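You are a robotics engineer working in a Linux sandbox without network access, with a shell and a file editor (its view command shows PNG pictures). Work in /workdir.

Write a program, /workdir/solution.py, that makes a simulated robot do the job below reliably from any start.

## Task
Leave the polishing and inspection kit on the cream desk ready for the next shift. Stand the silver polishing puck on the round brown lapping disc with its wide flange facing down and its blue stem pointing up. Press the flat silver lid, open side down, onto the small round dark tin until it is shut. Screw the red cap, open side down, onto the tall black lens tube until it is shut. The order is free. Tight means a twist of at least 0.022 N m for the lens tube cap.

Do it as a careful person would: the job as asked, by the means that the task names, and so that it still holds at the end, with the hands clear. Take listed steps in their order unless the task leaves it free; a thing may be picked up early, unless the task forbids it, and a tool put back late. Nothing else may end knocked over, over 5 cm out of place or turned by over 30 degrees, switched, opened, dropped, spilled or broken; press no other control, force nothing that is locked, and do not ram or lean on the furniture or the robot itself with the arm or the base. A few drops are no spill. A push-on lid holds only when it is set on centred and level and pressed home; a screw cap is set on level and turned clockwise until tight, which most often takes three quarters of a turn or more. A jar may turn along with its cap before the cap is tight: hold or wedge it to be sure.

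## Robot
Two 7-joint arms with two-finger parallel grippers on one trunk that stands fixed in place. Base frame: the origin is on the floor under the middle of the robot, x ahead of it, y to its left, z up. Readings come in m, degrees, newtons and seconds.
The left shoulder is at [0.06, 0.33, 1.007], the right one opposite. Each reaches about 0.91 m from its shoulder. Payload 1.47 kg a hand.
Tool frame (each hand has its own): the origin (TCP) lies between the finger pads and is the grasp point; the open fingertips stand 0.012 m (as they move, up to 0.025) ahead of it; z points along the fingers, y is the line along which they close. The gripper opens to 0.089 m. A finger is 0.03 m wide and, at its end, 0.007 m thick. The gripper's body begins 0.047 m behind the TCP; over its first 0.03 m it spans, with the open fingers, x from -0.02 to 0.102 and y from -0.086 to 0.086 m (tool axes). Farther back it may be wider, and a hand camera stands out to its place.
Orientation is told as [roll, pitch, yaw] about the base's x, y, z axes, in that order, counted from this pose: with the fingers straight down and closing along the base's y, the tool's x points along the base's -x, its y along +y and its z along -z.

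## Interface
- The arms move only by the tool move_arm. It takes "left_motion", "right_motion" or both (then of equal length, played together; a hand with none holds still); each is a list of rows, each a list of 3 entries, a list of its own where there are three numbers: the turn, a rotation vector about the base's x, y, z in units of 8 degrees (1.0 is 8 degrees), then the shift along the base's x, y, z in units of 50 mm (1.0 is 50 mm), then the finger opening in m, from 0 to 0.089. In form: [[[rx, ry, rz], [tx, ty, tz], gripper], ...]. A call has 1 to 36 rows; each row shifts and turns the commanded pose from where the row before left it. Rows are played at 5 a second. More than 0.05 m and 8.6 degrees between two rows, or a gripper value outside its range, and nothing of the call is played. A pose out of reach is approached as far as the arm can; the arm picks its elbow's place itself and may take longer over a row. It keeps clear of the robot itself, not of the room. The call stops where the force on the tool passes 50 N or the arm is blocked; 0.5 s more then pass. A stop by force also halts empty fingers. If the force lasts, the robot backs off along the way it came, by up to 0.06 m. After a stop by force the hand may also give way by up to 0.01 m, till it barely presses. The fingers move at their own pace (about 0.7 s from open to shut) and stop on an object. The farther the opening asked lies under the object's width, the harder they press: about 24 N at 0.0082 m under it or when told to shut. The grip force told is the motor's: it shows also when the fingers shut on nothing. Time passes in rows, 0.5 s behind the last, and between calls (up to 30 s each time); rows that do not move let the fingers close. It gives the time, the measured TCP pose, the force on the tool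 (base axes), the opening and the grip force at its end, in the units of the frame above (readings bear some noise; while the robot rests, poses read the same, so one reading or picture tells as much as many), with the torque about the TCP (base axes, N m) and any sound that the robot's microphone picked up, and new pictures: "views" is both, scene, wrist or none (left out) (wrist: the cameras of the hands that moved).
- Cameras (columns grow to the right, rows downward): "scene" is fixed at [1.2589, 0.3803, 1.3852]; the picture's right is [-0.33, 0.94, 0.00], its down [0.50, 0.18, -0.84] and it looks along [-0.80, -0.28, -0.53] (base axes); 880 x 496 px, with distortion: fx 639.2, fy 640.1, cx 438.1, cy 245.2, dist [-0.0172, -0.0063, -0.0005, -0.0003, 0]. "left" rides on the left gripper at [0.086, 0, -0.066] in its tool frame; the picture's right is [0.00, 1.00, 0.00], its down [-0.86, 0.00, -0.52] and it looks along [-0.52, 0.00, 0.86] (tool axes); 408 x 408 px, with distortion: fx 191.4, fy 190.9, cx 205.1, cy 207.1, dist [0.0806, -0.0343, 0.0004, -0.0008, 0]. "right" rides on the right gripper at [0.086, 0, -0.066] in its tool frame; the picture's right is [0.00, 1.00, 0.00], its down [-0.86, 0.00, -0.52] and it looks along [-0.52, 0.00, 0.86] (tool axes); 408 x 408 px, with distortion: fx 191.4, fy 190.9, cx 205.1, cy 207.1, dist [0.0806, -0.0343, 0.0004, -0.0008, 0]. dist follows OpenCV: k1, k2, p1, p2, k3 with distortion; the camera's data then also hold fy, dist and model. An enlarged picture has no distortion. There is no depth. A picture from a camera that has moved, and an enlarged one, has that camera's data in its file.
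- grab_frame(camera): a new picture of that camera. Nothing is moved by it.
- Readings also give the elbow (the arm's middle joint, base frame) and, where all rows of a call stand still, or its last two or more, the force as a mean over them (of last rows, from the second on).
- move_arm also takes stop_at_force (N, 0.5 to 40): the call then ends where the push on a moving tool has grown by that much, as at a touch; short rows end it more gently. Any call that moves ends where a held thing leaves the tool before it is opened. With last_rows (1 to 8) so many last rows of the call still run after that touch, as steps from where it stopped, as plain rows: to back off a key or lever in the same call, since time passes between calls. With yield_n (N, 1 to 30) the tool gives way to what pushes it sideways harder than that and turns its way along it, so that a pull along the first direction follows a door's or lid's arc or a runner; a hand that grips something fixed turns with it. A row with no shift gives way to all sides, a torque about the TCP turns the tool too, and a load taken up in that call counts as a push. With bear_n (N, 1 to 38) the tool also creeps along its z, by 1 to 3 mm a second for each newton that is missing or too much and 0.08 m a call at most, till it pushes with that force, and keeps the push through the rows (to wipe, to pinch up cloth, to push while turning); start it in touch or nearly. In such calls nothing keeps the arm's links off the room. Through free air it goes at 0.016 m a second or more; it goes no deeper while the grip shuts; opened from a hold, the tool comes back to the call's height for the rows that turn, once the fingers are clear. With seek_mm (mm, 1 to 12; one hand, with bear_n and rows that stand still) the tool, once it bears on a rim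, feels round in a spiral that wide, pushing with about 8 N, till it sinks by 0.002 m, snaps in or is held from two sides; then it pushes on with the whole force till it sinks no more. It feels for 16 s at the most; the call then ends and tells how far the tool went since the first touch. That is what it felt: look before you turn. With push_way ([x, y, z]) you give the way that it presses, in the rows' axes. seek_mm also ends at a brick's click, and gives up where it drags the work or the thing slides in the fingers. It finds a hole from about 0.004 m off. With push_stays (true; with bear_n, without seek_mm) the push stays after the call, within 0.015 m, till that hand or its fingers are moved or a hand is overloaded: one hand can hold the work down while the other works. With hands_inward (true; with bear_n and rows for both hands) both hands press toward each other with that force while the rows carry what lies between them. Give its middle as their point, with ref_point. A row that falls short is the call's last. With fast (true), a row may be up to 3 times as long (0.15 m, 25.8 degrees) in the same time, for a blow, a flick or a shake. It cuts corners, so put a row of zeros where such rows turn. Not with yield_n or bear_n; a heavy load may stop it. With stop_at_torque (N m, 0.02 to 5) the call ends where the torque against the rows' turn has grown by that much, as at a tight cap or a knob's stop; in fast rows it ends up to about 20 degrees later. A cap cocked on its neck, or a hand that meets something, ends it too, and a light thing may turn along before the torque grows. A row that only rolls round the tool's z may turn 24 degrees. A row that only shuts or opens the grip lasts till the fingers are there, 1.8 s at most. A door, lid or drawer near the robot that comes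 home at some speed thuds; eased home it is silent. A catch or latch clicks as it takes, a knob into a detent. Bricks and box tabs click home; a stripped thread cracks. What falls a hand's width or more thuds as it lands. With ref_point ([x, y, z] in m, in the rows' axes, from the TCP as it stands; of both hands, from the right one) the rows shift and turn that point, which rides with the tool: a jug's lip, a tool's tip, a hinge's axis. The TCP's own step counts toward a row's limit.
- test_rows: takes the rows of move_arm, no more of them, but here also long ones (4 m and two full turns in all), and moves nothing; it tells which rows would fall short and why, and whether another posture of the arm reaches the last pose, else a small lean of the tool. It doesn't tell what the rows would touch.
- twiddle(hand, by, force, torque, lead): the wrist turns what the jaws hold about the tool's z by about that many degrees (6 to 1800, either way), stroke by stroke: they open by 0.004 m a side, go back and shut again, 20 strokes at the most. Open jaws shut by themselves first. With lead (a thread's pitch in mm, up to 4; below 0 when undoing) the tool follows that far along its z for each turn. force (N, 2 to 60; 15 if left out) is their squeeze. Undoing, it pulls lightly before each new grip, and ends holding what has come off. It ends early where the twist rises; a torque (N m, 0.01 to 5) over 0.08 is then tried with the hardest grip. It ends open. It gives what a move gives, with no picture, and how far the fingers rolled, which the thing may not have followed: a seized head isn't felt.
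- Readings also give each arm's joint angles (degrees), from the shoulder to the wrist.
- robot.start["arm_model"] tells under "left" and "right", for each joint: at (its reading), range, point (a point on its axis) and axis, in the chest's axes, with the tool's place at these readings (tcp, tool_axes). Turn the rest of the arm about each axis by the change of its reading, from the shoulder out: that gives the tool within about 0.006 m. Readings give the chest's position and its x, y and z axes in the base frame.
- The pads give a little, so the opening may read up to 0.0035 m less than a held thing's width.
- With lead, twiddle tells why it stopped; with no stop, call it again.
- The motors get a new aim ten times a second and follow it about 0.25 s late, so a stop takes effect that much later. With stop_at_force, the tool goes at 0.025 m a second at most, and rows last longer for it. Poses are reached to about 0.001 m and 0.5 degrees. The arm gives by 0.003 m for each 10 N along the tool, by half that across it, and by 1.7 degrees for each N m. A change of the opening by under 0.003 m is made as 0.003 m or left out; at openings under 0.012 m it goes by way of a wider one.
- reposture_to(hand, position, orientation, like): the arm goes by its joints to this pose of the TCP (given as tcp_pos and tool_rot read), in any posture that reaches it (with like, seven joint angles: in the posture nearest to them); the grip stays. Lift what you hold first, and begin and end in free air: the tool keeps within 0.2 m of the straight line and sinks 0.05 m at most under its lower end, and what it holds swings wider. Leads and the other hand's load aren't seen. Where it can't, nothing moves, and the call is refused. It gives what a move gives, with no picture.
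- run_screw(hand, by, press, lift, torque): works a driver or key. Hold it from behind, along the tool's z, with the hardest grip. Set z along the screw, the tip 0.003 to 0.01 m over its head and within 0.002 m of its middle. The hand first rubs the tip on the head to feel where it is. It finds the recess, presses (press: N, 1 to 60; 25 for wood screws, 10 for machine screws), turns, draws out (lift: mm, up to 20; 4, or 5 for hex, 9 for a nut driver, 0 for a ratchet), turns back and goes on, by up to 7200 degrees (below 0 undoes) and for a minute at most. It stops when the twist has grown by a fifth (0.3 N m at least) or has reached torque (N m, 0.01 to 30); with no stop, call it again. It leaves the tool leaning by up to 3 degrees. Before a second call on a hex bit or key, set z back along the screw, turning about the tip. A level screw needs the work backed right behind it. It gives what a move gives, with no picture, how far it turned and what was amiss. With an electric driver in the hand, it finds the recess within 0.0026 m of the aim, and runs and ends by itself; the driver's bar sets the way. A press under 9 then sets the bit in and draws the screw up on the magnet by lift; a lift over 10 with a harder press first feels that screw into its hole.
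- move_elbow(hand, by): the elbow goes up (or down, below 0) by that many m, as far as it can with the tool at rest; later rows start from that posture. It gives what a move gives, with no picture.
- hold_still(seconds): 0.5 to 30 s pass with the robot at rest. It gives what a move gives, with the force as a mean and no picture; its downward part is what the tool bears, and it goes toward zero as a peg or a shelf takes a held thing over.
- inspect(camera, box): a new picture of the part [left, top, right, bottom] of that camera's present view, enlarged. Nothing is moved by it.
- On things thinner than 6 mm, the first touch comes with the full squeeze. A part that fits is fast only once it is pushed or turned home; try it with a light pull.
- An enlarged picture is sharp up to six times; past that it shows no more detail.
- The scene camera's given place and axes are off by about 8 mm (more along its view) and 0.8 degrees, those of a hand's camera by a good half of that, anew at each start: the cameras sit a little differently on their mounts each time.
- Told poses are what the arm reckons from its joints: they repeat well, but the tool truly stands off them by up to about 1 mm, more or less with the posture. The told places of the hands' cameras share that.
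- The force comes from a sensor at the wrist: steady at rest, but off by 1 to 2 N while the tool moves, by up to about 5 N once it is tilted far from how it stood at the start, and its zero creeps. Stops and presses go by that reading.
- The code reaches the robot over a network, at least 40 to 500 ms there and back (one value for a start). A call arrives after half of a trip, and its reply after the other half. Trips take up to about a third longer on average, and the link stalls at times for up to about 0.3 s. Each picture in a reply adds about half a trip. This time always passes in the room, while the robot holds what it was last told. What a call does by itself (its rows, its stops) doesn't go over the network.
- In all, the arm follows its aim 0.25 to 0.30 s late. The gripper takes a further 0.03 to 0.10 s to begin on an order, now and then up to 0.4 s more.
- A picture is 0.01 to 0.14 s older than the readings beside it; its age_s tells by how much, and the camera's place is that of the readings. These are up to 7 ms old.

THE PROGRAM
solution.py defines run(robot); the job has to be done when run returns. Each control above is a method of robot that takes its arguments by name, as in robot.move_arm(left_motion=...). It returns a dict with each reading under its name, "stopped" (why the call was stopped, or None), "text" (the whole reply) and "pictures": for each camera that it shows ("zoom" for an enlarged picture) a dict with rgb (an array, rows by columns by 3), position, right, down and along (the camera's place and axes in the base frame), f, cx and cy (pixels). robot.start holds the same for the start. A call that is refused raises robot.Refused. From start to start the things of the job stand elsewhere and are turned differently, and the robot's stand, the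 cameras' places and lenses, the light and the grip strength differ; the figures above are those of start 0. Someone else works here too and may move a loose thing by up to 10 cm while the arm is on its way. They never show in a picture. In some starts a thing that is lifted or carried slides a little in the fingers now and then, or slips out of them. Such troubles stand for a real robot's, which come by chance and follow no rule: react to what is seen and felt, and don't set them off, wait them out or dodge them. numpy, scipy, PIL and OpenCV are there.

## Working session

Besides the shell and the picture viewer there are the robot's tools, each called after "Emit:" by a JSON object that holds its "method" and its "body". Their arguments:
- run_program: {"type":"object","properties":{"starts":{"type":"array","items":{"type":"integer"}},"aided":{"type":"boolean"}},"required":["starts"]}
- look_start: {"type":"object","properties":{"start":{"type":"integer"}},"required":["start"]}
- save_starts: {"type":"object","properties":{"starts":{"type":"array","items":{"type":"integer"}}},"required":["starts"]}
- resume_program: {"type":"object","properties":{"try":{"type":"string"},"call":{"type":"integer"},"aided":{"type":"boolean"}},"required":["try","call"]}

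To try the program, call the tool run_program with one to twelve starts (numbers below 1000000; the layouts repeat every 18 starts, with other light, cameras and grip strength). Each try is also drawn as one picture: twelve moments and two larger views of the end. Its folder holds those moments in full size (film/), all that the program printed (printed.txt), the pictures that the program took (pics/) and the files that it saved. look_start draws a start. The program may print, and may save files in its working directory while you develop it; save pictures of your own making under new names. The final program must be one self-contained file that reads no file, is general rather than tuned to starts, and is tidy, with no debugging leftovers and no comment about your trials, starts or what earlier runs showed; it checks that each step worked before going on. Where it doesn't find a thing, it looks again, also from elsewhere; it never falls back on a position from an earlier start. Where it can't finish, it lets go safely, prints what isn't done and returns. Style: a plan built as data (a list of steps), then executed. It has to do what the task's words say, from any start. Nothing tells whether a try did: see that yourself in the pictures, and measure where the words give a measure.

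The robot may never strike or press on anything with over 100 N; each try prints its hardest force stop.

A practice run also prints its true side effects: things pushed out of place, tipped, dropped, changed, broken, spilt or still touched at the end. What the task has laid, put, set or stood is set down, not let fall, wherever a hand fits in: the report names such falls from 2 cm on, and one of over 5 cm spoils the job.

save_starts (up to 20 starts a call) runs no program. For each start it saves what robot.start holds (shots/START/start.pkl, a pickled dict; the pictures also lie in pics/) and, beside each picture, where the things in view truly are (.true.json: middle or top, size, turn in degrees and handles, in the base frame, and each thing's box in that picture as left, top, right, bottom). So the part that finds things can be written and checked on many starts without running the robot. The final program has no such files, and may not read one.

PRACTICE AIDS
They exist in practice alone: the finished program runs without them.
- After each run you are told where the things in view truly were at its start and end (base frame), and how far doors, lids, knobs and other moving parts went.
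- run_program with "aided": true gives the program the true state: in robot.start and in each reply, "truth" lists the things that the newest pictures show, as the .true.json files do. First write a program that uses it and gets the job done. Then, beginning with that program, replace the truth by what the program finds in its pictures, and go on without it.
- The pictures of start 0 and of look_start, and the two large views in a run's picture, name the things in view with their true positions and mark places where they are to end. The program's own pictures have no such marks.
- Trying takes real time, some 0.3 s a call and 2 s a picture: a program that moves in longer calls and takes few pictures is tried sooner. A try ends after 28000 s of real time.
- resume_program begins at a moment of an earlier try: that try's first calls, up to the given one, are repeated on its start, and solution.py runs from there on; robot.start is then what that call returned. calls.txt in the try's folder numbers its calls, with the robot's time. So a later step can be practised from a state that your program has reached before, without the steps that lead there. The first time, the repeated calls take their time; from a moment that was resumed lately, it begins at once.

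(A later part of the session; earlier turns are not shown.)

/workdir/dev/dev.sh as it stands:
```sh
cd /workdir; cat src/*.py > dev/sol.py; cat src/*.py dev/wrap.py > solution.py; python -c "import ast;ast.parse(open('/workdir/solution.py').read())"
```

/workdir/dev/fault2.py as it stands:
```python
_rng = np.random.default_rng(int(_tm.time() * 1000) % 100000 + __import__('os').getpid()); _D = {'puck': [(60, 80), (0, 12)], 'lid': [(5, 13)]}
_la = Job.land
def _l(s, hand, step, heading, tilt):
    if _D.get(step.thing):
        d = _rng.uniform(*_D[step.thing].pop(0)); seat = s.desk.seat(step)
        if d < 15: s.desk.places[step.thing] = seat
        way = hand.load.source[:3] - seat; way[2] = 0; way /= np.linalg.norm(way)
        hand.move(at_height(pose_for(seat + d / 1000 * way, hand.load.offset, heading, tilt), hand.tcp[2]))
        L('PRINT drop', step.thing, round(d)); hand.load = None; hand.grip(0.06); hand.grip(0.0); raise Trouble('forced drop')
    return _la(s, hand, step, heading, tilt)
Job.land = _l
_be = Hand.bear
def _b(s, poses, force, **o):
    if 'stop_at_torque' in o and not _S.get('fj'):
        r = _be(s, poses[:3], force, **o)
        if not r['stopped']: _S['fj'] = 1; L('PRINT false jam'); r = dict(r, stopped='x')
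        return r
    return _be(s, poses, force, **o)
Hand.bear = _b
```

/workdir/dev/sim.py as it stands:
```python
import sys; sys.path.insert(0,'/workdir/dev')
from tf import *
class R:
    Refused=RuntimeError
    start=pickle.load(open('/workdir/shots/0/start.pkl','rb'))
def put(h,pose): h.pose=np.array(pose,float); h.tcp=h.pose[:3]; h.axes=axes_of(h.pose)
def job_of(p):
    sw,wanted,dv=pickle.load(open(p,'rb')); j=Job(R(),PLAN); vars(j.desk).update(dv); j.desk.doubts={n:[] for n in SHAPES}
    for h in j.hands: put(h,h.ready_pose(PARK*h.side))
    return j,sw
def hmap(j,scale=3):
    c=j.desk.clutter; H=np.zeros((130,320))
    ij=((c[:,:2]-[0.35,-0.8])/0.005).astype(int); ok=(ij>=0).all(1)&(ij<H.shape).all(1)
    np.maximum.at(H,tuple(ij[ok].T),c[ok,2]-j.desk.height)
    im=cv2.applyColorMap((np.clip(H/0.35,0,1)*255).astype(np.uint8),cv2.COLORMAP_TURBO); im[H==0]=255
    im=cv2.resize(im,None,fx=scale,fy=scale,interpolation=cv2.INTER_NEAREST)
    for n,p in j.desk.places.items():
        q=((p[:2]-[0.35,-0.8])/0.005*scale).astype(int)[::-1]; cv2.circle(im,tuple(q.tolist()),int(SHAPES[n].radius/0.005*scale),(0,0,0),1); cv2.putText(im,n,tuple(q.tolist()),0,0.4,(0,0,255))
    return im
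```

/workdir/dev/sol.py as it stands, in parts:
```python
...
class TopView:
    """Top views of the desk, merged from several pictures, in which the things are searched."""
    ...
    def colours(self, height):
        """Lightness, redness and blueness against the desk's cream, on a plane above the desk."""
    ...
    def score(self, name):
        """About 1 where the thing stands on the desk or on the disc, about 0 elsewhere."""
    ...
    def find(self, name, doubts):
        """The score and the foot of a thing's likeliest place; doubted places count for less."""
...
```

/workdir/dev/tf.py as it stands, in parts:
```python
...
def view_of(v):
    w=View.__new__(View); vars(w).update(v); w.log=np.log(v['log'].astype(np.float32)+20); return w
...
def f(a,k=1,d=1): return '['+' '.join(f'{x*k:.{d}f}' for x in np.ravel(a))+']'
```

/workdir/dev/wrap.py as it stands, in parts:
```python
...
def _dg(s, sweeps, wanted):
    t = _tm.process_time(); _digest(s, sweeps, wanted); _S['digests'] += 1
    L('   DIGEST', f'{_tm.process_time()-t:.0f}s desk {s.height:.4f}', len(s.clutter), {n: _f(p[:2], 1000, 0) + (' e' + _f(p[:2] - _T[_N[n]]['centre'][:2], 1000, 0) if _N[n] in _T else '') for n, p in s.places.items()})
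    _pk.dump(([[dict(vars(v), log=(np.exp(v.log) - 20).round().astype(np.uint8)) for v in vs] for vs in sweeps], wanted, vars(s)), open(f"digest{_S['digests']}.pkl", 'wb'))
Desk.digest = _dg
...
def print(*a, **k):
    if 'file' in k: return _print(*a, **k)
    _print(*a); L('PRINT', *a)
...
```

```bash
cd /workdir; sed -i "s/for vs in sweeps\], wanted, vars(s))/for vs in sweeps], [w.thing for w in wanted], vars(s))/" dev/wrap.py; grep -n "w.thing" dev/wrap.py | cut -c1-60; sh dev/dev.sh; cat dev/fault2.py >> solution.py; cat dev/sm.sh dev/v.sh dev/build.sh
```

```text
54:    _pk.dump(([[dict(vars(v), log=(np.exp(v.log) - 20).ro
for r in "$@"; do echo "== $r"; grep -v REMOUNT $r/log.txt | grep "PRINT\|HELD\|TRUTH\| MOUNT\|GRIP\|ROUTE [lcp]\|^real\|limit\|left the tool\|heard: th\|sup 0.[0-7]\|try_twist<screw 3" | sed 's/ j3\/7 [-0-9]* / /; s/stopped in row/row/; s/^   //; s/ bearing.* room/ room/; s/PRINT done: \([a-z]*\).*/DONE \1/; s/.*bear<try_twist.*Tz \([-0-9.]*\).*/TWIST \1/; s/ tilt 0$//; s/ [0-9.]*s$//; s/MOUNT.* z/z/; s/PRINT trouble while trying to \([a-z]*\)[^:]*:/TROUBLE \1:/; s/ lean \[-*0.0 -*0.0\]//' | uniq | cut -c1-130 | tr '\n' '|' ; echo; done
sed -n "$2,$3p" runs/$1/log.txt | grep -v "settle\|move<sweep\|repose<\|unfold" | sed 's/ j3\/7 [-0-9]* / /; s/stopped in row/row/; s/([a-z]* hand): the//; s/<<genexpr>//; s/^   //; s/lean \[-*0.0 -*0.0\] //; s/<perform//; s/trouble while//' | cut -c1-${4:-135}
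cd /workdir; cat src/*.py > ${1:-dev/sol.py}
```

Emit:
{"method": "run_program", "body": {"starts": [74,81,83,86], "aided": true}}

```text
start 74: the program ran to its end; ended at 926 s after 563 calls; force stops 0; side effects: none; picture: runs/031_start74/film.png
truly, at the start (base frame, m): polishing puck middle [0.849, -0.042, 0.771], turned -38.0 degrees; lapping disc middle [0.702, 0.092, 0.752], turned 6.0 degrees; gel tin middle [0.652, -0.096, 0.758], turned 34.0 degrees; extra long lens tube middle [0.598, -0.381, 0.8], turned 85.0 degrees; lens tube cap middle [0.691, -0.4, 0.756], turned -90.0 degrees; gel tin lid middle [0.701, -0.22, 0.752], turned -90.0 degrees; lens case middle [0.776, -0.491, 0.761], turned -90.0 degrees; spare lamp supply current dial middle [0.494, 0.813, 0.848], turned to 0.0 degrees (shut 0.0, open 180.0); mounted lens middle [0.65, 0.453, 0.756], turned -90.0 degrees; spare amplifier middle [0.67, 0.84, 1.03], turned -108.0 degrees; stereo microscope power button middle [0.683, 0.383, 0.778], slid to -0.0 (shut 0.0, open 0.002); parts box middle [0.793, -0.612, 0.8], turned -96.0 degrees; microscope head middle [0.812, 0.313, 1.02], slid to 0.0238 (shut 0.0, open 0.024); microscope zoom knob middle [0.836, 0.36, 1.01], turned to 0.0 degrees (shut 0.0, open 120.0)
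truly, at the end (base frame, m): polishing puck middle [0.933, -0.048, 0.771], turned -31.0 degrees; lapping disc middle [0.702, 0.092, 0.752], turned 6.0 degrees; gel tin middle [0.651, -0.095, 0.758], turned 34.0 degrees; extra long lens tube middle [0.599, -0.383, 0.8], turned 79.0 degrees; lens tube cap middle [0.599, -0.383, 0.856], turned -96.0 degrees; spare lamp supply current dial middle [0.494, 0.813, 0.848], turned to 0.0 degrees (shut 0.0, open 180.0); mounted lens middle [0.65, 0.453, 0.756], turned -90.0 degrees; spare amplifier middle [0.67, 0.84, 1.03], turned -108.0 degrees; microscope head middle [0.812, 0.313, 1.02], slid to 0.0238 (shut 0.0, open 0.024)
truly, parts that move: spare lamp supply current dial turns from 0 (shut) to 180 (open) degrees: 0 at the start, 0 to 0 on the way, 0 at the end; stereo microscope power button slides from 0 (shut) to 2 (open) mm: -0 at the start, -0 to -0 on the way, -0 at the end; microscope head slides from 0 (shut) to 24 (open) mm: 23.8 at the start, 23.8 to 23.8 on the way, 23.8 at the end; microscope zoom knob turns from 0 (shut) to 120 (open) degrees: 0 at the start, 0 to 0 on the way, 0 at the end; microscope focus knob turns from 0 (shut) to 300 (open) degrees: 297.5 at the start, 297.5 to 297.5 on the way, 297.5 at the end
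trouble while trying to press the lid onto the tin: forced drop
trouble while trying to screw the cap onto the lens tube: the tube is not where it was expected
trouble while trying to stand the puck on the lapping disc: the puck is not where it was expected
done: press the lid onto the tin
done: screw the cap onto the lens tube
trouble while trying to stand the puck on the lapping disc: no grip takes the puck to the disc
trouble while trying to stand the puck on the lapping disc: no grip takes the puck to the disc
trouble while trying to stand the puck on the lapping disc: no grip takes the puck to the disc
trouble while trying to stand the puck on the lapping disc: no grip takes the puck to the disc
trouble while trying to stand the puck on the lapping disc: no grip takes the puck to the disc
trouble while trying to stand the puck on the lapping disc: no grip takes the puck to the disc
trouble while trying to stand the puck on the lapping disc: no grip takes the puck to the disc
not done: stand the puck on the lapping disc

start 81: the program ran to its end; ended at 1828 s after 1061 calls; force stops 0; side effects: tape tin was pushed out of place; picture: runs/031_start81/film.png
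truly, at the start (base frame, m): polishing puck middle [0.618, 0.178, 0.771], turned -87.0 degrees; lapping disc middle [0.547, 0.27, 0.752], turned -84.0 degrees; gel tin middle [0.583, 0.118, 0.758], turned 99.0 degrees; extra long lens tube middle [0.63, -0.147, 0.8], turned -19.0 degrees; gel tin lid middle [0.58, -0.133, 0.752], turned -90.0 degrees; lens tube cap middle [0.57, -0.313, 0.756], turned -90.0 degrees; lens case middle [0.655, -0.403, 0.761], turned -90.0 degrees; parts box middle [0.76, -0.113, 0.775], turned -90.0 degrees
truly, at the end (base frame, m): polishing puck middle [0.549, 0.269, 0.775], turned -126.0 degrees; lapping disc middle [0.549, 0.269, 0.752], turned -83.0 degrees; gel tin middle [0.544, 0.169, 0.758], turned 106.0 degrees; extra long lens tube middle [0.592, -0.16, 0.8], turned -36.0 degrees; mounted lens middle [0.6, 0.503, 0.756], turned -90.0 degrees; microscope head middle [0.762, 0.363, 1.02], slid to 0.0238 (shut 0.0, open 0.024); parts box middle [0.672, -0.524, 0.8], turned -96.0 degrees; microscope zoom knob middle [0.786, 0.41, 1.01], turned to 0.0 degrees (shut 0.0, open 120.0); lens case middle [0.655, -0.403, 0.761], turned -90.0 degrees; lens tube cap middle [0.592, -0.16, 0.856], turned -90.0 degrees
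truly, parts that move: microscope head slides from 0 (shut) to 24 (open) mm: 23.8 at the start, 23.8 to 23.8 on the way, 23.8 at the end; stereo microscope power button slides from 0 (shut) to 2 (open) mm: -0 at the start, -0 to -0 on the way, -0 at the end; microscope zoom knob turns from 0 (shut) to 120 (open) degrees: 0 at the start, 0 to 0 on the way, 0 at the end
trouble while trying to press the lid onto the tin: forced drop
trouble while trying to screw the cap onto the lens tube: the cap slipped out of the fingers
trouble while trying to stand the puck on the lapping disc: the puck slipped out of the fingers
trouble while trying to press the lid onto the tin: the lid is not where it was expected
trouble while trying to screw the cap onto the lens tube: the cap slipped out of the fingers
trouble while trying to stand the puck on the lapping disc: forced drop
trouble while trying to press the lid onto the tin: the lid is not where it was expected
trouble while trying to screw the cap onto the lens tube: the cap is not where it was expected
trouble while trying to stand the puck on the lapping disc: forced drop
trouble while trying to press the lid onto the tin: the lid is not where it was expected
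trouble while trying to screw the cap onto the lens tube: the cap is not where it was expected
done: stand the puck on the lapping disc
trouble while trying to press the lid onto the tin: the lid is not where it was expected
trouble while trying to screw the cap onto the lens tube: the cap is not where it was expected
trouble while trying to press the lid onto the tin: the lid is not where it was expected
trouble while trying to screw the cap onto the lens tube: the cap is not where it was expected
trouble while trying to press the lid onto the tin: the lid is not where it was expected
trouble while trying to screw the cap onto the lens tube: the tube is not where it was expected
trouble while trying to press the lid onto the tin: the lid is not where it was expected
done: screw the cap onto the lens tube
not done: press the lid onto the tin

start 83: the program ran to its end; ended at 853 s after 478 calls; force stops 0; side effects: none; picture: runs/031_start83/film.png
truly, at the start (base frame, m): polishing puck middle [0.653, 0.17, 0.771], turned -6.0 degrees; lapping disc middle [0.788, 0.181, 0.752], turned 12.0 degrees; gel tin middle [0.6, 0.001, 0.758], turned -29.0 degrees; extra long lens tube middle [0.52, -0.156, 0.8], turned -99.0 degrees; spare lamp supply current dial middle [0.444, 0.863, 0.848], turned to 0.0 degrees (shut 0.0, open 180.0); mounted lens middle [0.6, 0.503, 0.756], turned -90.0 degrees; lens tube cap middle [0.626, -0.35, 0.756], turned -90.0 degrees; spare amplifier middle [0.62, 0.89, 1.03], turned -108.0 degrees; gel tin lid middle [0.636, -0.17, 0.752], turned -90.0 degrees; stereo microscope power button middle [0.633, 0.433, 0.778], slid to -0.0 (shut 0.0, open 0.002); microscope head middle [0.762, 0.363, 1.02], slid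 to 0.0238 (shut 0.0, open 0.024); microscope zoom knob middle [0.786, 0.41, 1.01], turned to 0.0 degrees (shut 0.0, open 120.0)
truly, at the end (base frame, m): polishing puck middle [0.788, 0.18, 0.775], turned -139.0 degrees; lapping disc middle [0.788, 0.181, 0.752], turned 12.0 degrees; gel tin middle [0.598, 0.0, 0.758], turned -29.0 degrees; extra long lens tube middle [0.52, -0.157, 0.8], turned -106.0 degrees; mounted lens middle [0.6, 0.503, 0.756], turned -90.0 degrees; microscope head middle [0.762, 0.363, 1.02], slid to 0.0238 (shut 0.0, open 0.024); microscope zoom knob middle [0.786, 0.41, 1.01], turned to 0.0 degrees (shut 0.0, open 120.0); lens tube cap middle [0.52, -0.157, 0.856], turned -75.0 degrees; parts box middle [0.728, -0.562, 0.8], turned -96.0 degrees; lens case middle [0.711, -0.441, 0.761], turned -90.0 degrees
truly, parts that move: spare lamp supply current dial turns from 0 (shut) to 180 (open) degrees: 0 at the start, 0 to 0 on the way, 0 at the end; stereo microscope power button slides from 0 (shut) to 2 (open) mm: -0 at the start, -0 to -0 on the way, -0 at the end; microscope head slides from 0 (shut) to 24 (open) mm: 23.8 at the start, 23.8 to 23.8 on the way, 23.8 at the end; microscope zoom knob turns from 0 (shut) to 120 (open) degrees: 0 at the start, 0 to 0 on the way, 0 at the end; microscope focus knob turns from 0 (shut) to 300 (open) degrees: 297.5 at the start, 297.5 to 297.5 on the way, 297.5 at the end
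trouble while trying to press the lid onto the tin: forced drop
trouble while trying to screw the cap onto the lens tube: the tube is not where it was expected
trouble while trying to stand the puck on the lapping disc: forced drop
done: press the lid onto the tin
done: screw the cap onto the lens tube
trouble while trying to stand the puck on the lapping disc: the puck is not where it was expected
trouble while trying to stand the puck on the lapping disc: forced drop
done: stand the puck on the lapping disc

start 86: the program ran to its end; ended at 950 s after 587 calls; force stops 0; side effects: none; picture: runs/031_start86/film.png
truly, at the start (base frame, m): polishing puck middle [0.586, 0.3, 0.771], turned -7.0 degrees; lapping disc middle [0.675, 0.165, 0.752], turned 123.0 degrees; gel tin middle [0.545, 0.062, 0.758], turned -105.0 degrees; extra long lens tube middle [0.729, -0.329, 0.8], turned -145.0 degrees; spare lamp supply current dial middle [0.444, 0.863, 0.848], turned to 0.0 degrees (shut 0.0, open 180.0); spare amplifier middle [0.62, 0.89, 1.03], turned -108.0 degrees; lens tube cap middle [0.57, -0.239, 0.756], turned -90.0 degrees; mounted lens middle [0.6, 0.503, 0.756], turned -90.0 degrees; spare lamp supply middle [0.62, 0.89, 0.85], turned -108.0 degrees; gel tin lid middle [0.58, -0.059, 0.752], turned -90.0 degrees; stereo microscope power button middle [0.633, 0.433, 0.778], slid to -0.0 (shut 0.0, open 0.002); lens case middle [0.655, -0.33, 0.761], turned -90.0 degrees; microscope zoom knob middle [0.786, 0.41, 1.01], turned to 0.0 degrees (shut 0.0, open 120.0); microscope head middle [0.762, 0.363, 1.02], slid to 0.0238 (shut 0.0, open 0.024); parts box middle [0.672, -0.451, 0.8], turned -96.0 degrees
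truly, at the end (base frame, m): polishing puck middle [0.676, 0.165, 0.775], turned 105.0 degrees; lapping disc middle [0.675, 0.165, 0.752], turned 123.0 degrees; gel tin middle [0.557, 0.071, 0.758], turned -104.0 degrees; extra long lens tube middle [0.726, -0.326, 0.8], turned -158.0 degrees; mounted lens middle [0.6, 0.503, 0.756], turned -90.0 degrees; microscope head middle [0.762, 0.363, 1.02], slid to 0.0238 (shut 0.0, open 0.024); parts box middle [0.672, -0.451, 0.8], turned -96.0 degrees; microscope zoom knob middle [0.786, 0.41, 1.01], turned to 0.0 degrees (shut 0.0, open 120.0); lens tube cap middle [0.726, -0.326, 0.856], turned -113.0 degrees; lens case middle [0.655, -0.33, 0.761], turned -90.0 degrees
truly, parts that move: spare lamp supply current dial turns from 0 (shut) to 180 (open) degrees: 0 at the start, 0 to 0 on the way, 0 at the end; stereo microscope power button slides from 0 (shut) to 2 (open) mm: -0 at the start, -0 to -0 on the way, -0 at the end; microscope zoom knob turns from 0 (shut) to 120 (open) degrees: 0 at the start, 0 to 0 on the way, 0 at the end; microscope head slides from 0 (shut) to 24 (open) mm: 23.8 at the start, 23.8 to 23.8 on the way, 23.8 at the end; microscope focus knob turns from 0 (shut) to 300 (open) degrees: 297.5 at the start, 297.5 to 297.5 on the way, 297.5 at the end
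trouble while trying to press the lid onto the tin: forced drop
trouble while trying to screw the cap onto the lens tube: the tube is not where it was expected
trouble while trying to stand the puck on the lapping disc: the puck slipped out of the fingers
trouble while trying to press the lid onto the tin: the lid is not where it was expected
done: screw the cap onto the lens tube
trouble while trying to stand the puck on the lapping disc: forced drop
trouble while trying to press the lid onto the tin: the lid is not where it was expected
trouble while trying to stand the puck on the lapping disc: forced drop
done: press the lid onto the tin
done: stand the puck on the lapping disc
```

```bash
cd /workdir; sh dev/sm.sh runs/031_start74 runs/031_start81 runs/031_start83 runs/031_start86
```

```text
== runs/031_start74
FIT 2 disc [702.51 93.29 750.80] d [2.1 3.2 -0.0] sup 0.76 true [0.702, 0.092] 0.75 0|FIT 3 disc [701.02 91.87 749.48] d [-0.4 0.2 -1.3] sup 0.69 true [0.702, 0.092] 0.75 0|FIT 4 disc [699.37 90.60 750.16] d [-1.9 -1.1 -0.2] sup 0.79 true [0.702, 0.092] 0.75 0|z752.0|z751.1|z752.0|z751.1|GRIP lid right [9.8 0.0] room 32.0|HELD lid [0.2 -0.6 -0.7]|PRINT drop lid 6|TRUTH lid [0.656, -0.103, 0.788] [0.656, -0.103, 0.768]|TROUBLE press: forced drop|GRIP cap right [-6.3 0.0] room 25.9|HELD cap [-0.5 -0.6 -0.1]|HELD cap [-0.1 -0.6 -1.9]|GRIP cap right [-5.4 0.0] room 10.7|HELD cap [0.8 0.6 0.3]|PRINT false jam|TRUTH tube [0.597, -0.383, 0.8] [0.553, -0.379, 0.824] tilt 1|HELD cap [0.0 -0.9 0.5] tilt 1|FIT 20 tube [586.27 -376.63 752.47] d [-11.6 5.3 2.0] sup 0.16 true [0.553, -0.378] 0.773 0|TRUTH tube [0.553, -0.378, 0.823] [0.553, -0.378, 0.849] tilt 1|FIT 21 tube [577.69 -363.17 749.37] d [-20.2 18.8 -1.1] sup 0.17 true [0.553, -0.378] 0.799 1|TROUBLE screw: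 the tube is not where it was expected|TRUTH tube [0.553, -0.378, 0.849] [0.596, -0.383, 0.848] tilt 1|TRUTH tube [0.596, -0.383, 0.848] [0.597, -0.383, 0.823] tilt 1|TRUTH tube [0.597, -0.383, 0.823] [0.597, -0.383, 0.8]|GRIP puck right [-10.0 40.0] room 15.8|TRUTH puck [0.849, -0.042, 0.771] [0.933, -0.048, 0.771]|FIT 22 puck [835.07 -54.12 750.48] d [-11.1 -11.0 0.0] sup 0.00 true [0.933, -0.048] 0.75 0|FIT 23 puck [826.52 -62.47 750.48] d [-19.7 -19.4 0.0] sup 0.00 true [0.933, -0.048] 0.75 0|TROUBLE stand: the puck is not where it was expected|GRIP lid right [101.5 0.0] room 8.0|HELD lid [1.0 -0.2 -1.0]|GRIP lid right [101.6 0.0] room 8.0|DONE press|GRIP cap right [-5.5 0.0] room 10.5|HELD cap [0.2 0.4 0.2]|HELD cap [0.3 1.1 -1.0]|DONE screw|TROUBLE stand: no grip takes the puck to the disc|PRINT not done: stand the puck on the lapping disc|real 1860 cpu 184|
== runs/031_start81
z750.3|z750.8|z750.3|z750.8|GRIP lid right [160.9 -5.0] room 11.2|FIT 13 lid [580.80 -132.80 751.89] d [-2.4 -2.9 1.4] sup 0.78 true [0.58, -0.133] 0.75 0|HELD lid [-0.1 1.7 -1.1] tilt 1|PRINT drop lid 12|TRUTH tin [0.583, 0.118, 0.758] [0.544, 0.169, 0.758]|TRUTH lid [0.585, 0.107, 0.788] [0.568, 0.132, 0.752]|TROUBLE press: forced drop|GRIP cap right [2.5 0.0] room 40.0|HELD cap [-2.3 1.3 -0.1]|TRUTH cap [0.631, -0.147, 0.859] [0.635, -0.147, 0.858]|GRIP cap right [17.7 0.0] room 10.6|HELD cap [0.7 -0.9 -0.3]|PRINT false jam|TRUTH tube [0.634, -0.146, 0.8] [0.63, -0.146, 0.8] tilt 1|HELD cap [34.0 3.3 -22.9] tilt 1|TROUBLE screw: the cap slipped out of the fingers|GRIP puck left [35.0 0.0] room 25.5|HELD puck [4.1 -20.5 -46.2]|TROUBLE stand: the puck slipped out of the fingers|GRIP lid left [-31.9 0.0] room 7.9|FIT 21 lid [577.67 125.70 765.77] d [-8.2 6.8 -2.0] sup 0.78 true [0.568, 0.132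] 0.75 0|TROUBLE press: the lid is not where it was expected|GRIP cap right [17.7 0.0] room 9.7|TRUTH tube [0.63, -0.147, 0.8] [0.59, -0.16, 0.823] tilt 1|HELD cap [-2.8 0.8 -0.2] tilt 1|FIT 23 tube [624.06 -155.85 750.70] d [-12.0 -8.8 -0.1] sup 0.12 true [0.59, -0.16] 0.773 1|TRUTH tube [0.59, -0.16, 0.823] [0.59, -0.16, 0.8]|HELD cap [-2.3 1.0 -48.9]|TROUBLE screw: the cap slipped out of the fingers|GRIP puck left [5.2 0.0] room 25.1|HELD puck [0.0 -0.7 -1.3]|PRINT drop puck 64|TRUTH puck [0.586, 0.221, 0.816] [0.592, 0.213, 0.774] tilt 7|TROUBLE stand: forced drop|GRIP lid right [43.2 0.0] room 3.4|FIT 26 lid [574.43 136.70 765.77] d [11.1 -6.4 -2.0] sup 0.49 true [0.568, 0.132] 0.75 0|FIT 27 lid [577.24 136.59 766.00] d [13.9 -6.5 -1.8] sup 0.52 true [0.568, 0.132] 0.75 0|TROUBLE press: the lid is not where it was expected|GRIP cap right [17.8 0.0] room 9.3|FIT 28 cap [629.54 -140.62 852.78] d [-3.3 5.8 0.0] sup 0.05 true [0.59, -0.16] 0.852 0|FIT 29 cap [630.92 -145.24 852.78] d [-1.9 1.2 0.0] sup 0.06 true [0.59, -0.16] 0.852 0|TROUBLE screw: the cap is not where it was expected|GRIP puck left [27.9 0.0] room 17.5|FIT 30 puck [590.18 215.60 752.77] d [-2.1 -0.6 -2.0] sup 0.55 true [0.592, 0.213] 0.749 7|FIT 31 puck [590.58 215.54 752.77] d [-1.7 -0.7 -2.0] sup 0.61 true [0.592, 0.213] 0.749 7|TRUTH puck [0.592, 0.213, 0.774] [0.59, 0.215, 0.776]|HELD puck [-0.9 -0.2 -1.0] tilt 1|PRINT drop puck 3|TRUTH puck [0.549, 0.268, 0.815] [0.549, 0.268, 0.775]|TROUBLE stand: forced drop|GRIP lid left [39.8 0.0] room 6.8|FIT 33 lid [493.26 330.89 752.75] d [-11.1 2.6 2.0] sup 0.50 true [0.568, 0.132] 0.75 0|FIT 34 lid [483.60 327.38 748.77] d [-20.7 -0.9 -2.0] sup 0.57 true [0.568, 0.132] 0.75 0|TROUBLE press: the lid is not where it was expected|GRIP cap right [-109.0 -6.0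] room 7.1|FIT 35 cap [616.37 -221.75 750.77] d [0.1 -0.0 0.0] sup 0.00 true [0.59, -0.16] 0.852 0|FIT 36 cap [616.35 -221.56 750.77] d [0.1 0.2 0.0] sup 0.00 true [0.59, -0.16] 0.852 0|TROUBLE screw: the cap is not where it was expected|GRIP puck left [-6.9 0.0] room 29.4|HELD puck [-0.1 0.2 -0.3]|GRIP puck left [-6.9 0.0] room 29.3|DONE stand|GRIP lid left [39.9 0.0] room 6.4|FIT 41 lid [493.97 333.82 752.52] d [-10.9 4.4 1.8] sup 0.40 true [0.568, 0.132] 0.75 0|FIT 42 lid [484.06 329.83 748.77] d [-20.8 0.4 -2.0] sup 0.48 true [0.568, 0.132] 0.75 0|TROUBLE press: the lid is not where it was expected|GRIP cap right [-29.1 -6.0] room 9.0|FIT 43 cap [616.32 -223.29 750.77] d [-0.2 -0.0 0.0] sup 0.00 true [0.59, -0.16] 0.852 0|FIT 44 cap [616.54 -223.18 750.77] d [0.0 0.1 0.0] sup 0.00 true [0.59, -0.16] 0.852 0|TROUBLE screw: the cap is not where it was expected|GRIP lid left [98.0 0.0] room 28.0|FIT 45 lid [605.66 500.21 749.84] d [2.7 -5.8 -0.9] sup 0.40 true [0.568, 0.132] 0.75 0|FIT 46 lid [605.88 500.78 749.91] d [2.9 -5.2 -0.9] sup 0.31 true [0.568, 0.132] 0.75 0|TROUBLE press: the lid is not where it was expected|GRIP cap right [-108.9 -6.0] room 6.8|FIT 47 cap [615.83 -221.10 750.76] d [-0.0 0.1 -0.0] sup 0.00 true [0.59, -0.16] 0.852 0|FIT 48 cap [615.67 -221.33 750.77] d [-0.2 -0.1 -0.0] sup 0.00 true [0.59, -0.16] 0.852 0|TROUBLE screw: the cap is not where it was expected|GRIP lid left [39.6 0.0] room 5.2|FIT 49 lid [492.22 330.00 751.08] d [-11.8 3.0 0.3] sup 0.46 true [0.568, 0.132] 0.75 0|FIT 50 lid [483.43 326.98 748.77] d [-20.6 -0.0 -2.0] sup 0.51 true [0.568, 0.132] 0.75 0|TROUBLE press: the lid is not where it was expected|GRIP cap right [18.4 0.0] room 5.5|TRUTH tube [0.59, -0.16, 0.8] [0.54, -0.162, 0.823] tilt 1|HELD cap [-2.9 1.4 -0.0] tilt 1|FIT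 52 tube [574.57 -156.60 752.77] d [-11.7 -10.4 2.0] sup 0.13 true [0.541, -0.162] 0.773 1|TRUTH tube [0.541, -0.162, 0.823] [0.541, -0.163, 0.848] tilt 1|FIT 53 tube [566.49 -159.95 752.43] d [-19.8 -13.7 1.7] sup 0.10 true [0.541, -0.163] 0.798 1|TROUBLE screw: the tube is not where it was expected|TRUTH tube [0.541, -0.163, 0.848] [0.59, -0.159, 0.848]|TRUTH tube [0.59, -0.159, 0.848] [0.59, -0.161, 0.823] tilt 1|TRUTH tube [0.59, -0.161, 0.823] [0.591, -0.16, 0.8] tilt 1|GRIP lid left [39.5 0.0] room 4.6|FIT 54 lid [491.58 329.35 749.85] d [-12.4 3.3 -0.9] sup 0.49 true [0.568, 0.132] 0.75 0|FIT 55 lid [483.28 325.74 748.94] d [-20.7 -0.3 -1.8] sup 0.49 true [0.568, 0.132] 0.75 0|TRUTH puck [0.547, 0.271, 0.775] [0.538, 0.28, 0.775]|TRUTH disc [0.547, 0.27, 0.752] [0.538, 0.28, 0.752]|TRUTH puck [0.538, 0.28, 0.775] [0.549, 0.269, 0.775]|TRUTH disc [0.538, 0.28, 0.752] [0.549, 0.269, 0.752]|TROUBLE press: the lid is not where it was expected|GRIP cap right [17.7 0.0] room 5.8|HELD cap [1.3 -1.2 -0.6]|HELD cap [0.9 -0.7 -1.8]|DONE screw|PRINT not done: press the lid onto the tin|real 3498 cpu 354|
== runs/031_start83
z751.2|z750.7|z751.2|z750.7|GRIP lid right [15.7 0.0] room 33.8|HELD lid [0.4 -0.1 -1.1]|PRINT drop lid 8|TRUTH lid [0.601, -0.007, 0.787] [0.6, -0.006, 0.768]|TROUBLE press: forced drop|GRIP cap right [-1.5 0.0] room 40.0|HELD cap [1.1 0.1 -0.1]|GRIP cap right [20.7 0.0] room 10.7|HELD cap [-1.7 0.0 -0.0]|PRINT false jam|TRUTH tube [0.519, -0.156, 0.8] [0.478, -0.171, 0.824]|HELD cap [1.8 -0.1 0.3]|FIT 20 tube [512.59 -157.73 750.06] d [-5.3 -2.1 -0.6] sup 0.20 true [0.478, -0.171] 0.773 0|TRUTH tube [0.478, -0.171, 0.824] [0.478, -0.172, 0.85]|FIT 21 tube [498.09 -136.83 752.20] d [-19.8 18.8 1.6] sup 0.29 true [0.478, -0.172] 0.799 0|TROUBLE screw: the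 tube is not where it was expected|TRUTH tube [0.478, -0.172, 0.849] [0.52, -0.156, 0.849]|TRUTH tube [0.52, -0.156, 0.849] [0.52, -0.156, 0.824]|TRUTH tube [0.52, -0.156, 0.824] [0.52, -0.156, 0.8]|GRIP puck left [-14.9 10.0] room 30.4|HELD puck [0.7 0.3 -0.6]|PRINT drop puck 70|TRUTH puck [0.717, 0.174, 0.817] [0.697, 0.183, 0.771]|TROUBLE stand: forced drop|GRIP lid right [101.5 0.0] room 8.0|HELD lid [-0.0 0.0 -1.8]|GRIP lid right [101.6 5.0] room 8.4|DONE press|GRIP cap right [20.8 0.0] room 10.1|HELD cap [-2.6 -0.4 0.1]|HELD cap [-2.7 0.6 -1.0] tilt 1|DONE screw|GRIP puck left [-2.9 10.0] room 20.7|TRUTH puck [0.697, 0.183, 0.771] [0.681, 0.196, 0.771]|TRUTH puck [0.681, 0.196, 0.771] [0.646, 0.225, 0.771]|FIT 32 puck [684.14 195.75 751.08] d [-11.4 11.3 0.5] sup 0.07 true [0.646, 0.225] 0.75 0|FIT 33 puck [708.30 197.33 750.55] d [12.8 12.9 -0.1] sup 0.09 true [0.646, 0.225] 0.75 0|TROUBLE stand: the puck is not where it was expected|GRIP puck left [100.1 10.0] room 9.2|ROUTE puck +0 via (0)|HELD puck [0.6 0.1 -0.3]|PRINT drop puck 5|TRUTH puck [0.782, 0.182, 0.816] [0.783, 0.182, 0.775]|TROUBLE stand: forced drop|GRIP puck left [-11.6 10.0] room 27.3|HELD puck [0.2 -0.4 -0.9]|GRIP puck left [-11.6 10.0] room 27.4|DONE stand|real 1631 cpu 125|
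== runs/031_start86
z750.4|z750.9|z750.4|z750.9|GRIP lid left [-36.6 0.0] room 38.1|HELD lid [-0.1 0.3 0.5]|PRINT drop lid 7|TRUTH lid [0.548, 0.055, 0.788] [0.534, 0.035, 0.763] tilt 33|TROUBLE press: forced drop|GRIP cap right [10.6 0.0] room 40.0|HELD cap [-1.3 0.3 0.6]|GRIP cap right [0.1 0.0] room 10.6|HELD cap [0.2 0.1 1.1]|PRINT false jam|TRUTH tube [0.729, -0.329, 0.8] [0.684, -0.33, 0.821] tilt 1|HELD cap [-0.3 0.1 -2.1] tilt 1|FIT 20 tube [718.32 -334.91 751.53] d [-11.6 -4.8 2.0] sup 0.21 true [0.684, -0.33] 0.771 1|TRUTH tube [0.684, -0.33, 0.821] [0.683, -0.33, 0.845] tilt 2|FIT 21 tube [710.28 -335.46 751.53] d [-19.6 -5.3 2.0] sup 0.27 true [0.683, -0.33] 0.794 2|TROUBLE screw: the tube is not where it was expected|TRUTH tube [0.683, -0.33, 0.845] [0.727, -0.329, 0.845] tilt 2|TRUTH tube [0.727, -0.329, 0.845] [0.728, -0.329, 0.82] tilt 2|TRUTH tube [0.728, -0.329, 0.82] [0.728, -0.329, 0.8] tilt 2|GRIP puck left [-23.3 0.0] room 23.5|ROUTE puck +0 via (0)|HELD puck [-12.4 23.2 -45.2]|TROUBLE stand: the puck slipped out of the fingers|GRIP lid right [68.9 5.0] room 8.4|FIT 23 lid [547.27 67.31 764.89] d [1.6 5.9 -1.6] sup 0.35 true [0.534, 0.035] 0.75 33|FIT 24 lid [548.83 65.69 766.10] d [3.2 4.3 -0.4] sup 0.47 true [0.534, 0.035] 0.75 33|TRUTH tin [0.545, 0.062, 0.758] [0.553, 0.06, 0.758]|TRUTH lid [0.534, 0.035, 0.763] [0.536, 0.031, 0.762] tilt 27|TRUTH tin [0.553, 0.06, 0.758] [0.549, 0.062, 0.758]|TRUTH lid [0.536, 0.031, 0.762] [0.532, 0.031, 0.761] tilt 25|TROUBLE press: the lid is not where it was expected|GRIP cap right [0.1 0.0] room 12.4|HELD cap [-0.0 0.1 -3.0]|FIT 27 cap [726.07 -327.18 853.53] d [-0.9 2.1 -2.0] sup 0.67 true [0.727, -0.329] 0.851 0|HELD cap [-0.8 -0.4 -4.1] tilt 1|FIT 29 cap [726.14 -323.79 853.53] d [-1.2 1.7 -2.0] sup 0.66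 true [0.726, -0.326] 0.85 0|FIT 30 cap [726.22 -324.03 853.53] d [-1.1 1.4 -2.0] sup 0.64 true [0.726, -0.326] 0.85 0|DONE screw|GRIP puck left [-23.2 0.0] room 23.4|ROUTE puck +0 via (0)|HELD puck [-0.6 0.1 0.6] tilt 1|PRINT drop puck 66|TRUTH puck [0.64, 0.22, 0.816] [0.636, 0.225, 0.774] tilt 7|TROUBLE stand: forced drop|GRIP lid left [-32.7 0.0] room 3.4|FIT 33 lid [533.82 27.98 764.53] d [0.8 1.4 -2.0] sup 0.53 true [0.532, 0.031] 0.75 25|FIT 34 lid [534.24 27.18 767.48] d [1.2 0.6 0.9] sup 0.53 true [0.532, 0.031] 0.75 25|TRUTH tin [0.549, 0.062, 0.758] [0.543, 0.051, 0.758]|TRUTH lid [0.532, 0.031, 0.761] [0.522, 0.011, 0.752]|TRUTH tin [0.543, 0.051, 0.758] [0.556, 0.07, 0.758]|TROUBLE press: the lid is not where it was expected|GRIP puck left [-90.2 0.0] room 17.5|FIT 35 puck [637.32 224.69 751.53] d [0.6 -1.2 -2.0] sup 0.67 true [0.636, 0.225] 0.75 7|FIT 36 puck [637.75 224.46 751.56] d [1.0 -1.4 -2.0] sup 0.68 true [0.636, 0.225] 0.75 7|HELD puck [-0.7 0.4 -0.4] tilt 6|PRINT drop puck 4|TRUTH puck [0.673, 0.17, 0.816] [0.676, 0.168, 0.775]|TROUBLE stand: forced drop|GRIP lid right [36.2 0.0] room 27.9|HELD lid [-1.1 -0.6 -0.5]|GRIP lid right [38.9 0.0] room 8.0|DONE press|GRIP puck left [-15.1 0.0] room 37.0|HELD puck [-0.4 0.8 0.5]|GRIP puck left [-15.0 0.0] room 37.0|DONE stand|real 1844 cpu 175|
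```

```bash
cd /workdir; grep DIGEST runs/031_start81/log.txt | cut -c1-260; cat dev/t9.py; cat dev/t7.py; ls runs/031_start81 | head -100 | tr '\n' ' '
```

```text
   DIGEST 19s desk 0.7568 20404 {'lid': '[587 -129] e[7 4]', 'tin': '[590 122] e[7 4]', 'cap': '[577 -288] e[7 25]', 'tube': '[635 -145] e[5 2]', 'puck': '[625 181] e[7 3]', 'disc': '[553 281] e[6 11]'}
   DIGEST 18s desk 0.7505 20345 {'lid': '[583 -130] e[3 3]', 'tin': '[588 120] e[5 2]', 'cap': '[571 -308] e[1 5]', 'tube': '[631 -147] e[1 -0]', 'puck': '[619 180] e[1 2]', 'disc': '[547 271] e[-0 1]'}
   DIGEST 16s desk 0.7508 20221 {'lid': '[586 119] e[18 -13]', 'tin': '[586 119] e[42 -50]', 'cap': '[570 -307] e[0 6]', 'tube': '[632 -147] e[2 0]', 'puck': '[619 180] e[1 2]', 'disc': '[547 271] e[0 1]'}
   DIGEST 13s desk 0.7508 20046 {'lid': '[586 119] e[18 -13]', 'tin': '[586 119] e[42 -50]', 'cap': '[635 -146] e[5 -0]', 'tube': '[636 -147] e[6 -1]', 'puck': '[619 180] e[1 2]', 'disc': '[547 272] e[-0 2]'}
   DIGEST 14s desk 0.7508 20793 {'lid': '[586 119] e[18 -13]', 'tin': '[586 119] e[42 -50]', 'cap': '[635 -146] e[5 -0]', 'tube': '[636 -147] e[6 -1]', 'puck': '[623 181] e[4 2]', 'disc': '[547 271] e[0 1]'}
   DIGEST 16s desk 0.7508 20533 {'cap': '[635 -146] e[5 -0]', 'tube': '[636 -147] e[6 -1]', 'lid': '[505 328] e[-63 196]', 'tin': '[549 172] e[5 3]', 'puck': '[623 181] e[4 2]', 'disc': '[547 271] e[-0 1]'}
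   DIGEST 18s desk 0.7508 20789 {'cap': '[633 -146] e[43 14]', 'tube': '[636 -147] e[46 13]', 'tin': '[549 172] e[5 3]', 'lid': '[563 143] e[-5 11]', 'puck': '[623 181] e[4 2]', 'disc': '[547 271] e[0 1]'}
   DIGEST 15s desk 0.7508 20733 {'cap': '[633 -146] e[43 14]', 'tube': '[636 -147] e[46 13]', 'tin': '[549 172] e[5 3]', 'lid': '[563 143] e[-5 11]', 'disc': '[546 273] e[-1 3]', 'puck': '[592 216] e[0 3]'}
   DIGEST 15s desk 0.7508 20876 {'cap': '[633 -146] e[43 14]', 'tube': '[636 -147] e[46 13]', 'disc': '[546 273] e[-1 3]', 'puck': '[592 216] e[0 3]', 'lid': '[504 328] e[-64 196]', 'tin': '[548 172] e[4 3]'}
   DIGEST 18s desk 0.7508 20646 {'disc': '[546 273] e[-1 3]', 'puck': '[592 216] e[0 3]', 'lid': '[505 330] e[-63 198]', 'tin': '[548 173] e[4 4]', 'cap': '[616 -222] e[26 -62]', 'tube': '[585 -146] e[-5 14]'}
   DIGEST 17s desk 0.7508 21027 {'disc': '[547 271] e[0 1]', 'puck': '[547 271] e[-2 3]', 'lid': '[504 328] e[-64 196]', 'tin': '[548 172] e[4 3]', 'cap': '[617 -224] e[27 -64]', 'tube': '[586 -147] e[-4 13]'}
   DIGEST 16s desk 0.7508 21334 {'disc': '[547 271] e[0 1]', 'puck': '[547 271] e[-2 3]', 'lid': '[505 329] e[-63 197]', 'tin': '[549 172] e[5 3]', 'cap': '[616 -222] e[26 -62]', 'tube': '[586 -146] e[-4 14]'}
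   DIGEST 16s desk 0.7508 20866 {'disc': '[547 271] e[0 1]', 'puck': '[547 271] e[-2 3]', 'lid': '[505 329] e[-63 197]', 'tin': '[549 172] e[5 3]', 'cap': '[617 -223] e[27 -63]', 'tube': '[586 -146] e[-4 14]'}
   DIGEST 16s desk 0.7508 20395 {'disc': '[547 271] e[0 1]', 'puck': '[547 272] e[0 1]', 'lid': '[505 328] e[-63 196]', 'tin': '[549 172] e[5 3]', 'cap': '[616 -223] e[26 -63]', 'tube': '[586 -146] e[-4 14]'}
   DIGEST 16s desk 0.7508 21103 {'disc': '[547 271] e[0 1]', 'puck': '[547 272] e[0 1]', 'lid': '[603 506] e[35 374]', 'tin': '[549 172] e[5 3]', 'cap': '[617 -224] e[27 -64]', 'tube': '[586 -146] e[-4 14]'}
   DIGEST 15s desk 0.7508 21236 {'disc': '[547 271] e[0 1]', 'puck': '[547 272] e[0 1]', 'lid': '[505 327] e[-63 195]', 'tin': '[549 172] e[5 3]', 'cap': '[616 -221] e[26 -61]', 'tube': '[586 -146] e[-4 14]'}
   DIGEST 16s desk 0.7508 20034 {'disc': '[547 271] e[0 1]', 'puck': '[547 272] e[0 1]', 'lid': '[504 327] e[-64 195]', 'tin': '[549 172] e[5 3]', 'tube': '[586 -146] e[-4 14]', 'cap': '[590 -154] e[-0 6]'}
   DIGEST 16s desk 0.7508 20679 {'disc': '[547 271] e[0 1]', 'puck': '[547 272] e[0 1]', 'tube': '[586 -146] e[-4 14]', 'cap': '[590 -154] e[-0 6]', 'lid': '[507 218] e[-61 86]', 'tin': '[549 172] e[5 3]'}
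   DIGEST 14s desk 0.7508 20600 {'disc': '[547 271] e[0 1]', 'puck': '[547 272] e[0 1]', 'tube': '[586 -146] e[-5 15]', 'cap': '[593 -160] e[2 1]', 'lid': '[504 326] e[-64 194]', 'tin': '[549 172] e[5 3]'}
   DIGEST 15s desk 0.7508 20955 {'disc': '[547 271] e[-2 2]', 'puck': '[547 272] e[-2 3]', 'tube': '[586 -146] e[-5 15]', 'cap': '[593 -160] e[2 1]', 'lid': '[507 219] e[-61 87]', 'tin': '[548 172] e[4 3]'}
import sys; sys.path.insert(0,'/workdir/dev')
from sim import *
for r,k in [('029_start81',-1),('029_start83',-1),('028_start72',3),('029_start74',2),('024_start66',1)]:
    fs=sorted(glob.glob(f'/workdir/runs/{r}/digest*.pkl'),key=lambda s:int(s.split('digest')[1][:-4]))
    j,sw=job_of(fs[k]); sw=[[view_of(v) for v in vs] for vs in sw]; j.desk.places={}
    t=time.time(); j.desk.digest(sw,PLAN)
    print(r,fs[k][-6:],f'{time.time()-t:.0f}s',' '.join(n+f(p,1000,0) for n,p in j.desk.places.items()))
import sys; sys.path.insert(0,'/workdir/dev')
from sim import *
import re
LOG=[]
def play(s,poses,**k):
    bad=[p for p in poses if not s.reaches(p)]
    if bad and bad[0][0]>0.55: LOG.append('UNREACH')
    put(s,poses[-1]); return {'stopped':None}
Hand.play=play; Hand.repose=put
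def grip(s,o): s.opening=s.gap=o
Hand.grip=grip
_rt=sol.route
def route(o,h,g,low,fr):
    t=time.time(); w=_rt(o,h,g,low,fr)
    if h.load and (w[0][2]>low+0.001 or len(w)>3 or g[2]>0): LOG.append(f"z{1000*(w[0][2]+(h.axes@h.load.offset)[2]-0.75):.0f}"+['','via','DETOUR'][len(w)-3]+(f'({time.time()-t:.0f}s)' if time.time()-t>2 else ''))
    return w
sol.route=route
def trial(j,step):
    LOG.clear()
    for h in j.hands: put(h,h.ready_pose(PARK*h.side)); h.load=None
    try:
        h,pose=j.choose_grip(step); g=GRIPS[step.thing]; h.grip(g.opening); LOG.append(f'{h.name[0]}{pose[4]:.0f}')
        j.hover(h,shifted(pose,HOVER*UP)); up=h.tcp[2]-pose[2]-HOVER
        if up>0.005: LOG.append(f'hov+{up*1000:.0f}')
        put(h,pose); h.gap=g.width; h.opening=0; h.load=Load(step.thing,g.offset(pose[4]),pose)
        _,p=best_stance(j.in_the_way(h,step.onto),h,j.desk.seat(step),h.load.offset,h.pose[4],g.opening)
        j.hover(h,shifted(p,(slack(step.thing)+1.2*MARGIN)*UP-g.short*heading_way(p[3])))
    except Trouble as e: LOG.append('FAIL '+str(e)[:12])
    return ','.join(LOG)
if __name__=='__main__':
  rng=np.random.default_rng(int(sys.argv[1]))
  for r in sorted(glob.glob('/workdir/runs/020_*')+['/workdir/runs/'+n for n in '019_start23 019_start25 019_start27 019_start32 016_start1'.split()]):
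    k=[l for l in open(r+'/log.txt') if 'DIGEST' in l or 'GRIP' in l]; n=next(i for i,l in enumerate(k) if 'GRIP' in l)
    j,_=job_of(f'{r}/digest{n}.pkl'); out=[trial(j,s) for s in PLAN] if sys.argv[1]=='0' else []
    home=j.desk.places['puck'].copy(); obs=j.desk.obstacles('puck')
    for i in range(0 if sys.argv[1]=='0' else 5):
        while True:
            p=home+rng.uniform(0.05,0.1)*heading_way(rng.uniform(0,360))
            if np.hypot(*(obs-p)[:,:2].T).min()>0.04 and np.hypot(*(j.desk.places['disc']-p)[:2])>0.09 and p[0]>0.53: break
        j.desk.places['puck']=p; t=trial(j,PLAN[2]); out.append((f(p[:2],1000,0) if 'FAIL' in t or 'UNR' in t or 'DET' in t else '')+t)
    print(r[-7:],' | '.join(out),flush=True)
calls.txt digest1.pkl digest10.pkl digest11.pkl digest12.pkl digest13.pkl digest14.pkl digest15.pkl digest16.pkl digest17.pkl digest18.pkl digest19.pkl digest2.pkl digest20.pkl digest3.pkl digest4.pkl digest5.pkl digest6.pkl digest7.pkl digest8.pkl digest9.pkl film film.png fit01.pkl fit01_tin.jpg fit02.pkl fit02_tin.jpg fit03.pkl fit03_tin.jpg fit04.pkl fit04_tin.jpg fit05.pkl fit05_tin.jpg fit06.pkl fit06_tin.jpg fit07.pkl fit07_cap.jpg fit08.pkl fit08_cap.jpg fit09.pkl fit09_cap.jpg fit10.pkl fit10_cap.jpg fit11.pkl fit11_cap.jpg fit12.pkl fit12_cap.jpg fit13.pkl fit13_lid.jpg fit14.pkl fit14_tin.jpg fit15.pkl fit15_cap.jpg fit16.pkl fit16_tube.jpg fit17.pkl fit17_cap.jpg fit18.pkl fit18_cap.jpg fit19.pkl fit19_cap.jpg fit20.pkl fit20_puck.jpg fit21.pkl fit21_lid.jpg fit22.pkl fit22_cap.jpg fit23.pkl fit23_tube.jpg fit24.pkl fit24_puck.jpg fit25.pkl fit25_disc.jpg fit26.pkl fit26_lid.jpg fit27.pkl fit27_lid.jpg fit28.pkl fit28_cap.jpg fit29.pkl fit29_cap.jpg fit30.pkl fit30_puck.jpg fit31.pkl fit31_puck.jpg fit32.pkl fit32_disc.jpg fit33.pkl fit33_lid.jpg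 fit34.pkl fit34_lid.jpg fit35.pkl fit35_cap.jpg fit36.pkl fit36_cap.jpg fit37.pkl fit37_puck.jpg fit38.pkl fit38_disc.jpg fit39.pkl 
```

```bash
cd /workdir; cat dev/sim.py; cat > dev/t10.py <<'E'
import sys; sys.path.insert(0,'/workdir/dev')
from sim import *
r='031_start81'
ims=[]
for k in (7,10):
    j,sw=job_of(f'/workdir/runs/{r}/digest{k}.pkl'); sw=[[view_of(v) for v in vs] for vs in sw]
    for name,at,lv in (('lid',(0.568,0.132),(0,0.017)),('cap',(0.59,-0.16),(0,0.102))):
      for h in lv:
        for i,vs in enumerate(sw):
            t=TopView(vs,j.desk.height+h); s=t.score(name); c=((np.array(at)-t.CORNER)/t.CELL).astype(int)
            b=t.find(name,[])
            print(k,name,h,i,'at true %.2f'%s[c[0]-5:c[0]+6,c[1]-5:c[1]+6].max(),'best %.2f'%b[0],f(b[1][:2],1000,0))
            if name=='lid' and h==0 and k==7:
                L=np.dstack(t.colours(0.005))[c[0]-50:c[0]+60,c[1]-50:c[1]+70]
                ims.append(np.hstack([np.clip(L[...,0]*120+200,0,255),np.clip(L[...,2]*600+128,0,255)]))
cv2.imwrite('/workdir/dev/o.png',cv2.resize(np.vstack(ims).astype(np.uint8),None,fx=3,fy=3))
E
python dev/t10.py
```

```text
import sys; sys.path.insert(0,'/workdir/dev')
from tf import *
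class R:
    Refused=RuntimeError
    start=pickle.load(open('/workdir/shots/0/start.pkl','rb'))
def put(h,pose): h.pose=np.array(pose,float); h.tcp=h.pose[:3]; h.axes=axes_of(h.pose)
def job_of(p):
    sw,wanted,dv=pickle.load(open(p,'rb')); j=Job(R(),PLAN); vars(j.desk).update(dv); j.desk.doubts={n:[] for n in SHAPES}
    for h in j.hands: put(h,h.ready_pose(PARK*h.side))
    return j,sw
def hmap(j,scale=3):
    c=j.desk.clutter; H=np.zeros((130,320))
    ij=((c[:,:2]-[0.35,-0.8])/0.005).astype(int); ok=(ij>=0).all(1)&(ij<H.shape).all(1)
    np.maximum.at(H,tuple(ij[ok].T),c[ok,2]-j.desk.height)
    im=cv2.applyColorMap((np.clip(H/0.35,0,1)*255).astype(np.uint8),cv2.COLORMAP_TURBO); im[H==0]=255
    im=cv2.resize(im,None,fx=scale,fy=scale,interpolation=cv2.INTER_NEAREST)
    for n,p in j.desk.places.items():
        q=((p[:2]-[0.35,-0.8])/0.005*scale).astype(int)[::-1]; cv2.circle(im,tuple(q.tolist()),int(SHAPES[n].radius/0.005*scale),(0,0,0),1); cv2.putText(im,n,tuple(q.tolist()),0,0.4,(0,0,255))
    return im
7 lid 0 0 at true 1.00 best 1.00 [569 134]
7 lid 0 1 at true 0.99 best 0.99 [572 137]
7 lid 0.017 0 at true 1.00 best 1.00 [565 141]
7 lid 0.017 1 at true 0.99 best 0.99 [568 127]
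7 cap 0 0 at true -0.00 best 0.57 [616 -224]
7 cap 0 1 at true -0.00 best 0.14 [747 -578]
7 cap 0.102 0 at true 0.89 best 0.89 [589 -154]
7 cap 0.102 1 at true 0.84 best 0.84 [592 -160]
10 lid 0 0 at true 0.99 best 0.99 [569 135]
10 lid 0 1 at true 0.98 best 0.98 [572 137]
10 lid 0.017 0 at true 0.98 best 0.98 [565 141]
10 lid 0.017 1 at true 0.99 best 0.99 [569 127]
10 cap 0 0 at true -0.00 best 0.53 [616 -222]
10 cap 0 1 at true -0.00 best 0.16 [748 -576]
10 cap 0.102 0 at true 0.89 best 0.89 [589 -153]
10 cap 0.102 1 at true 0.84 best 0.84 [592 -159]
```

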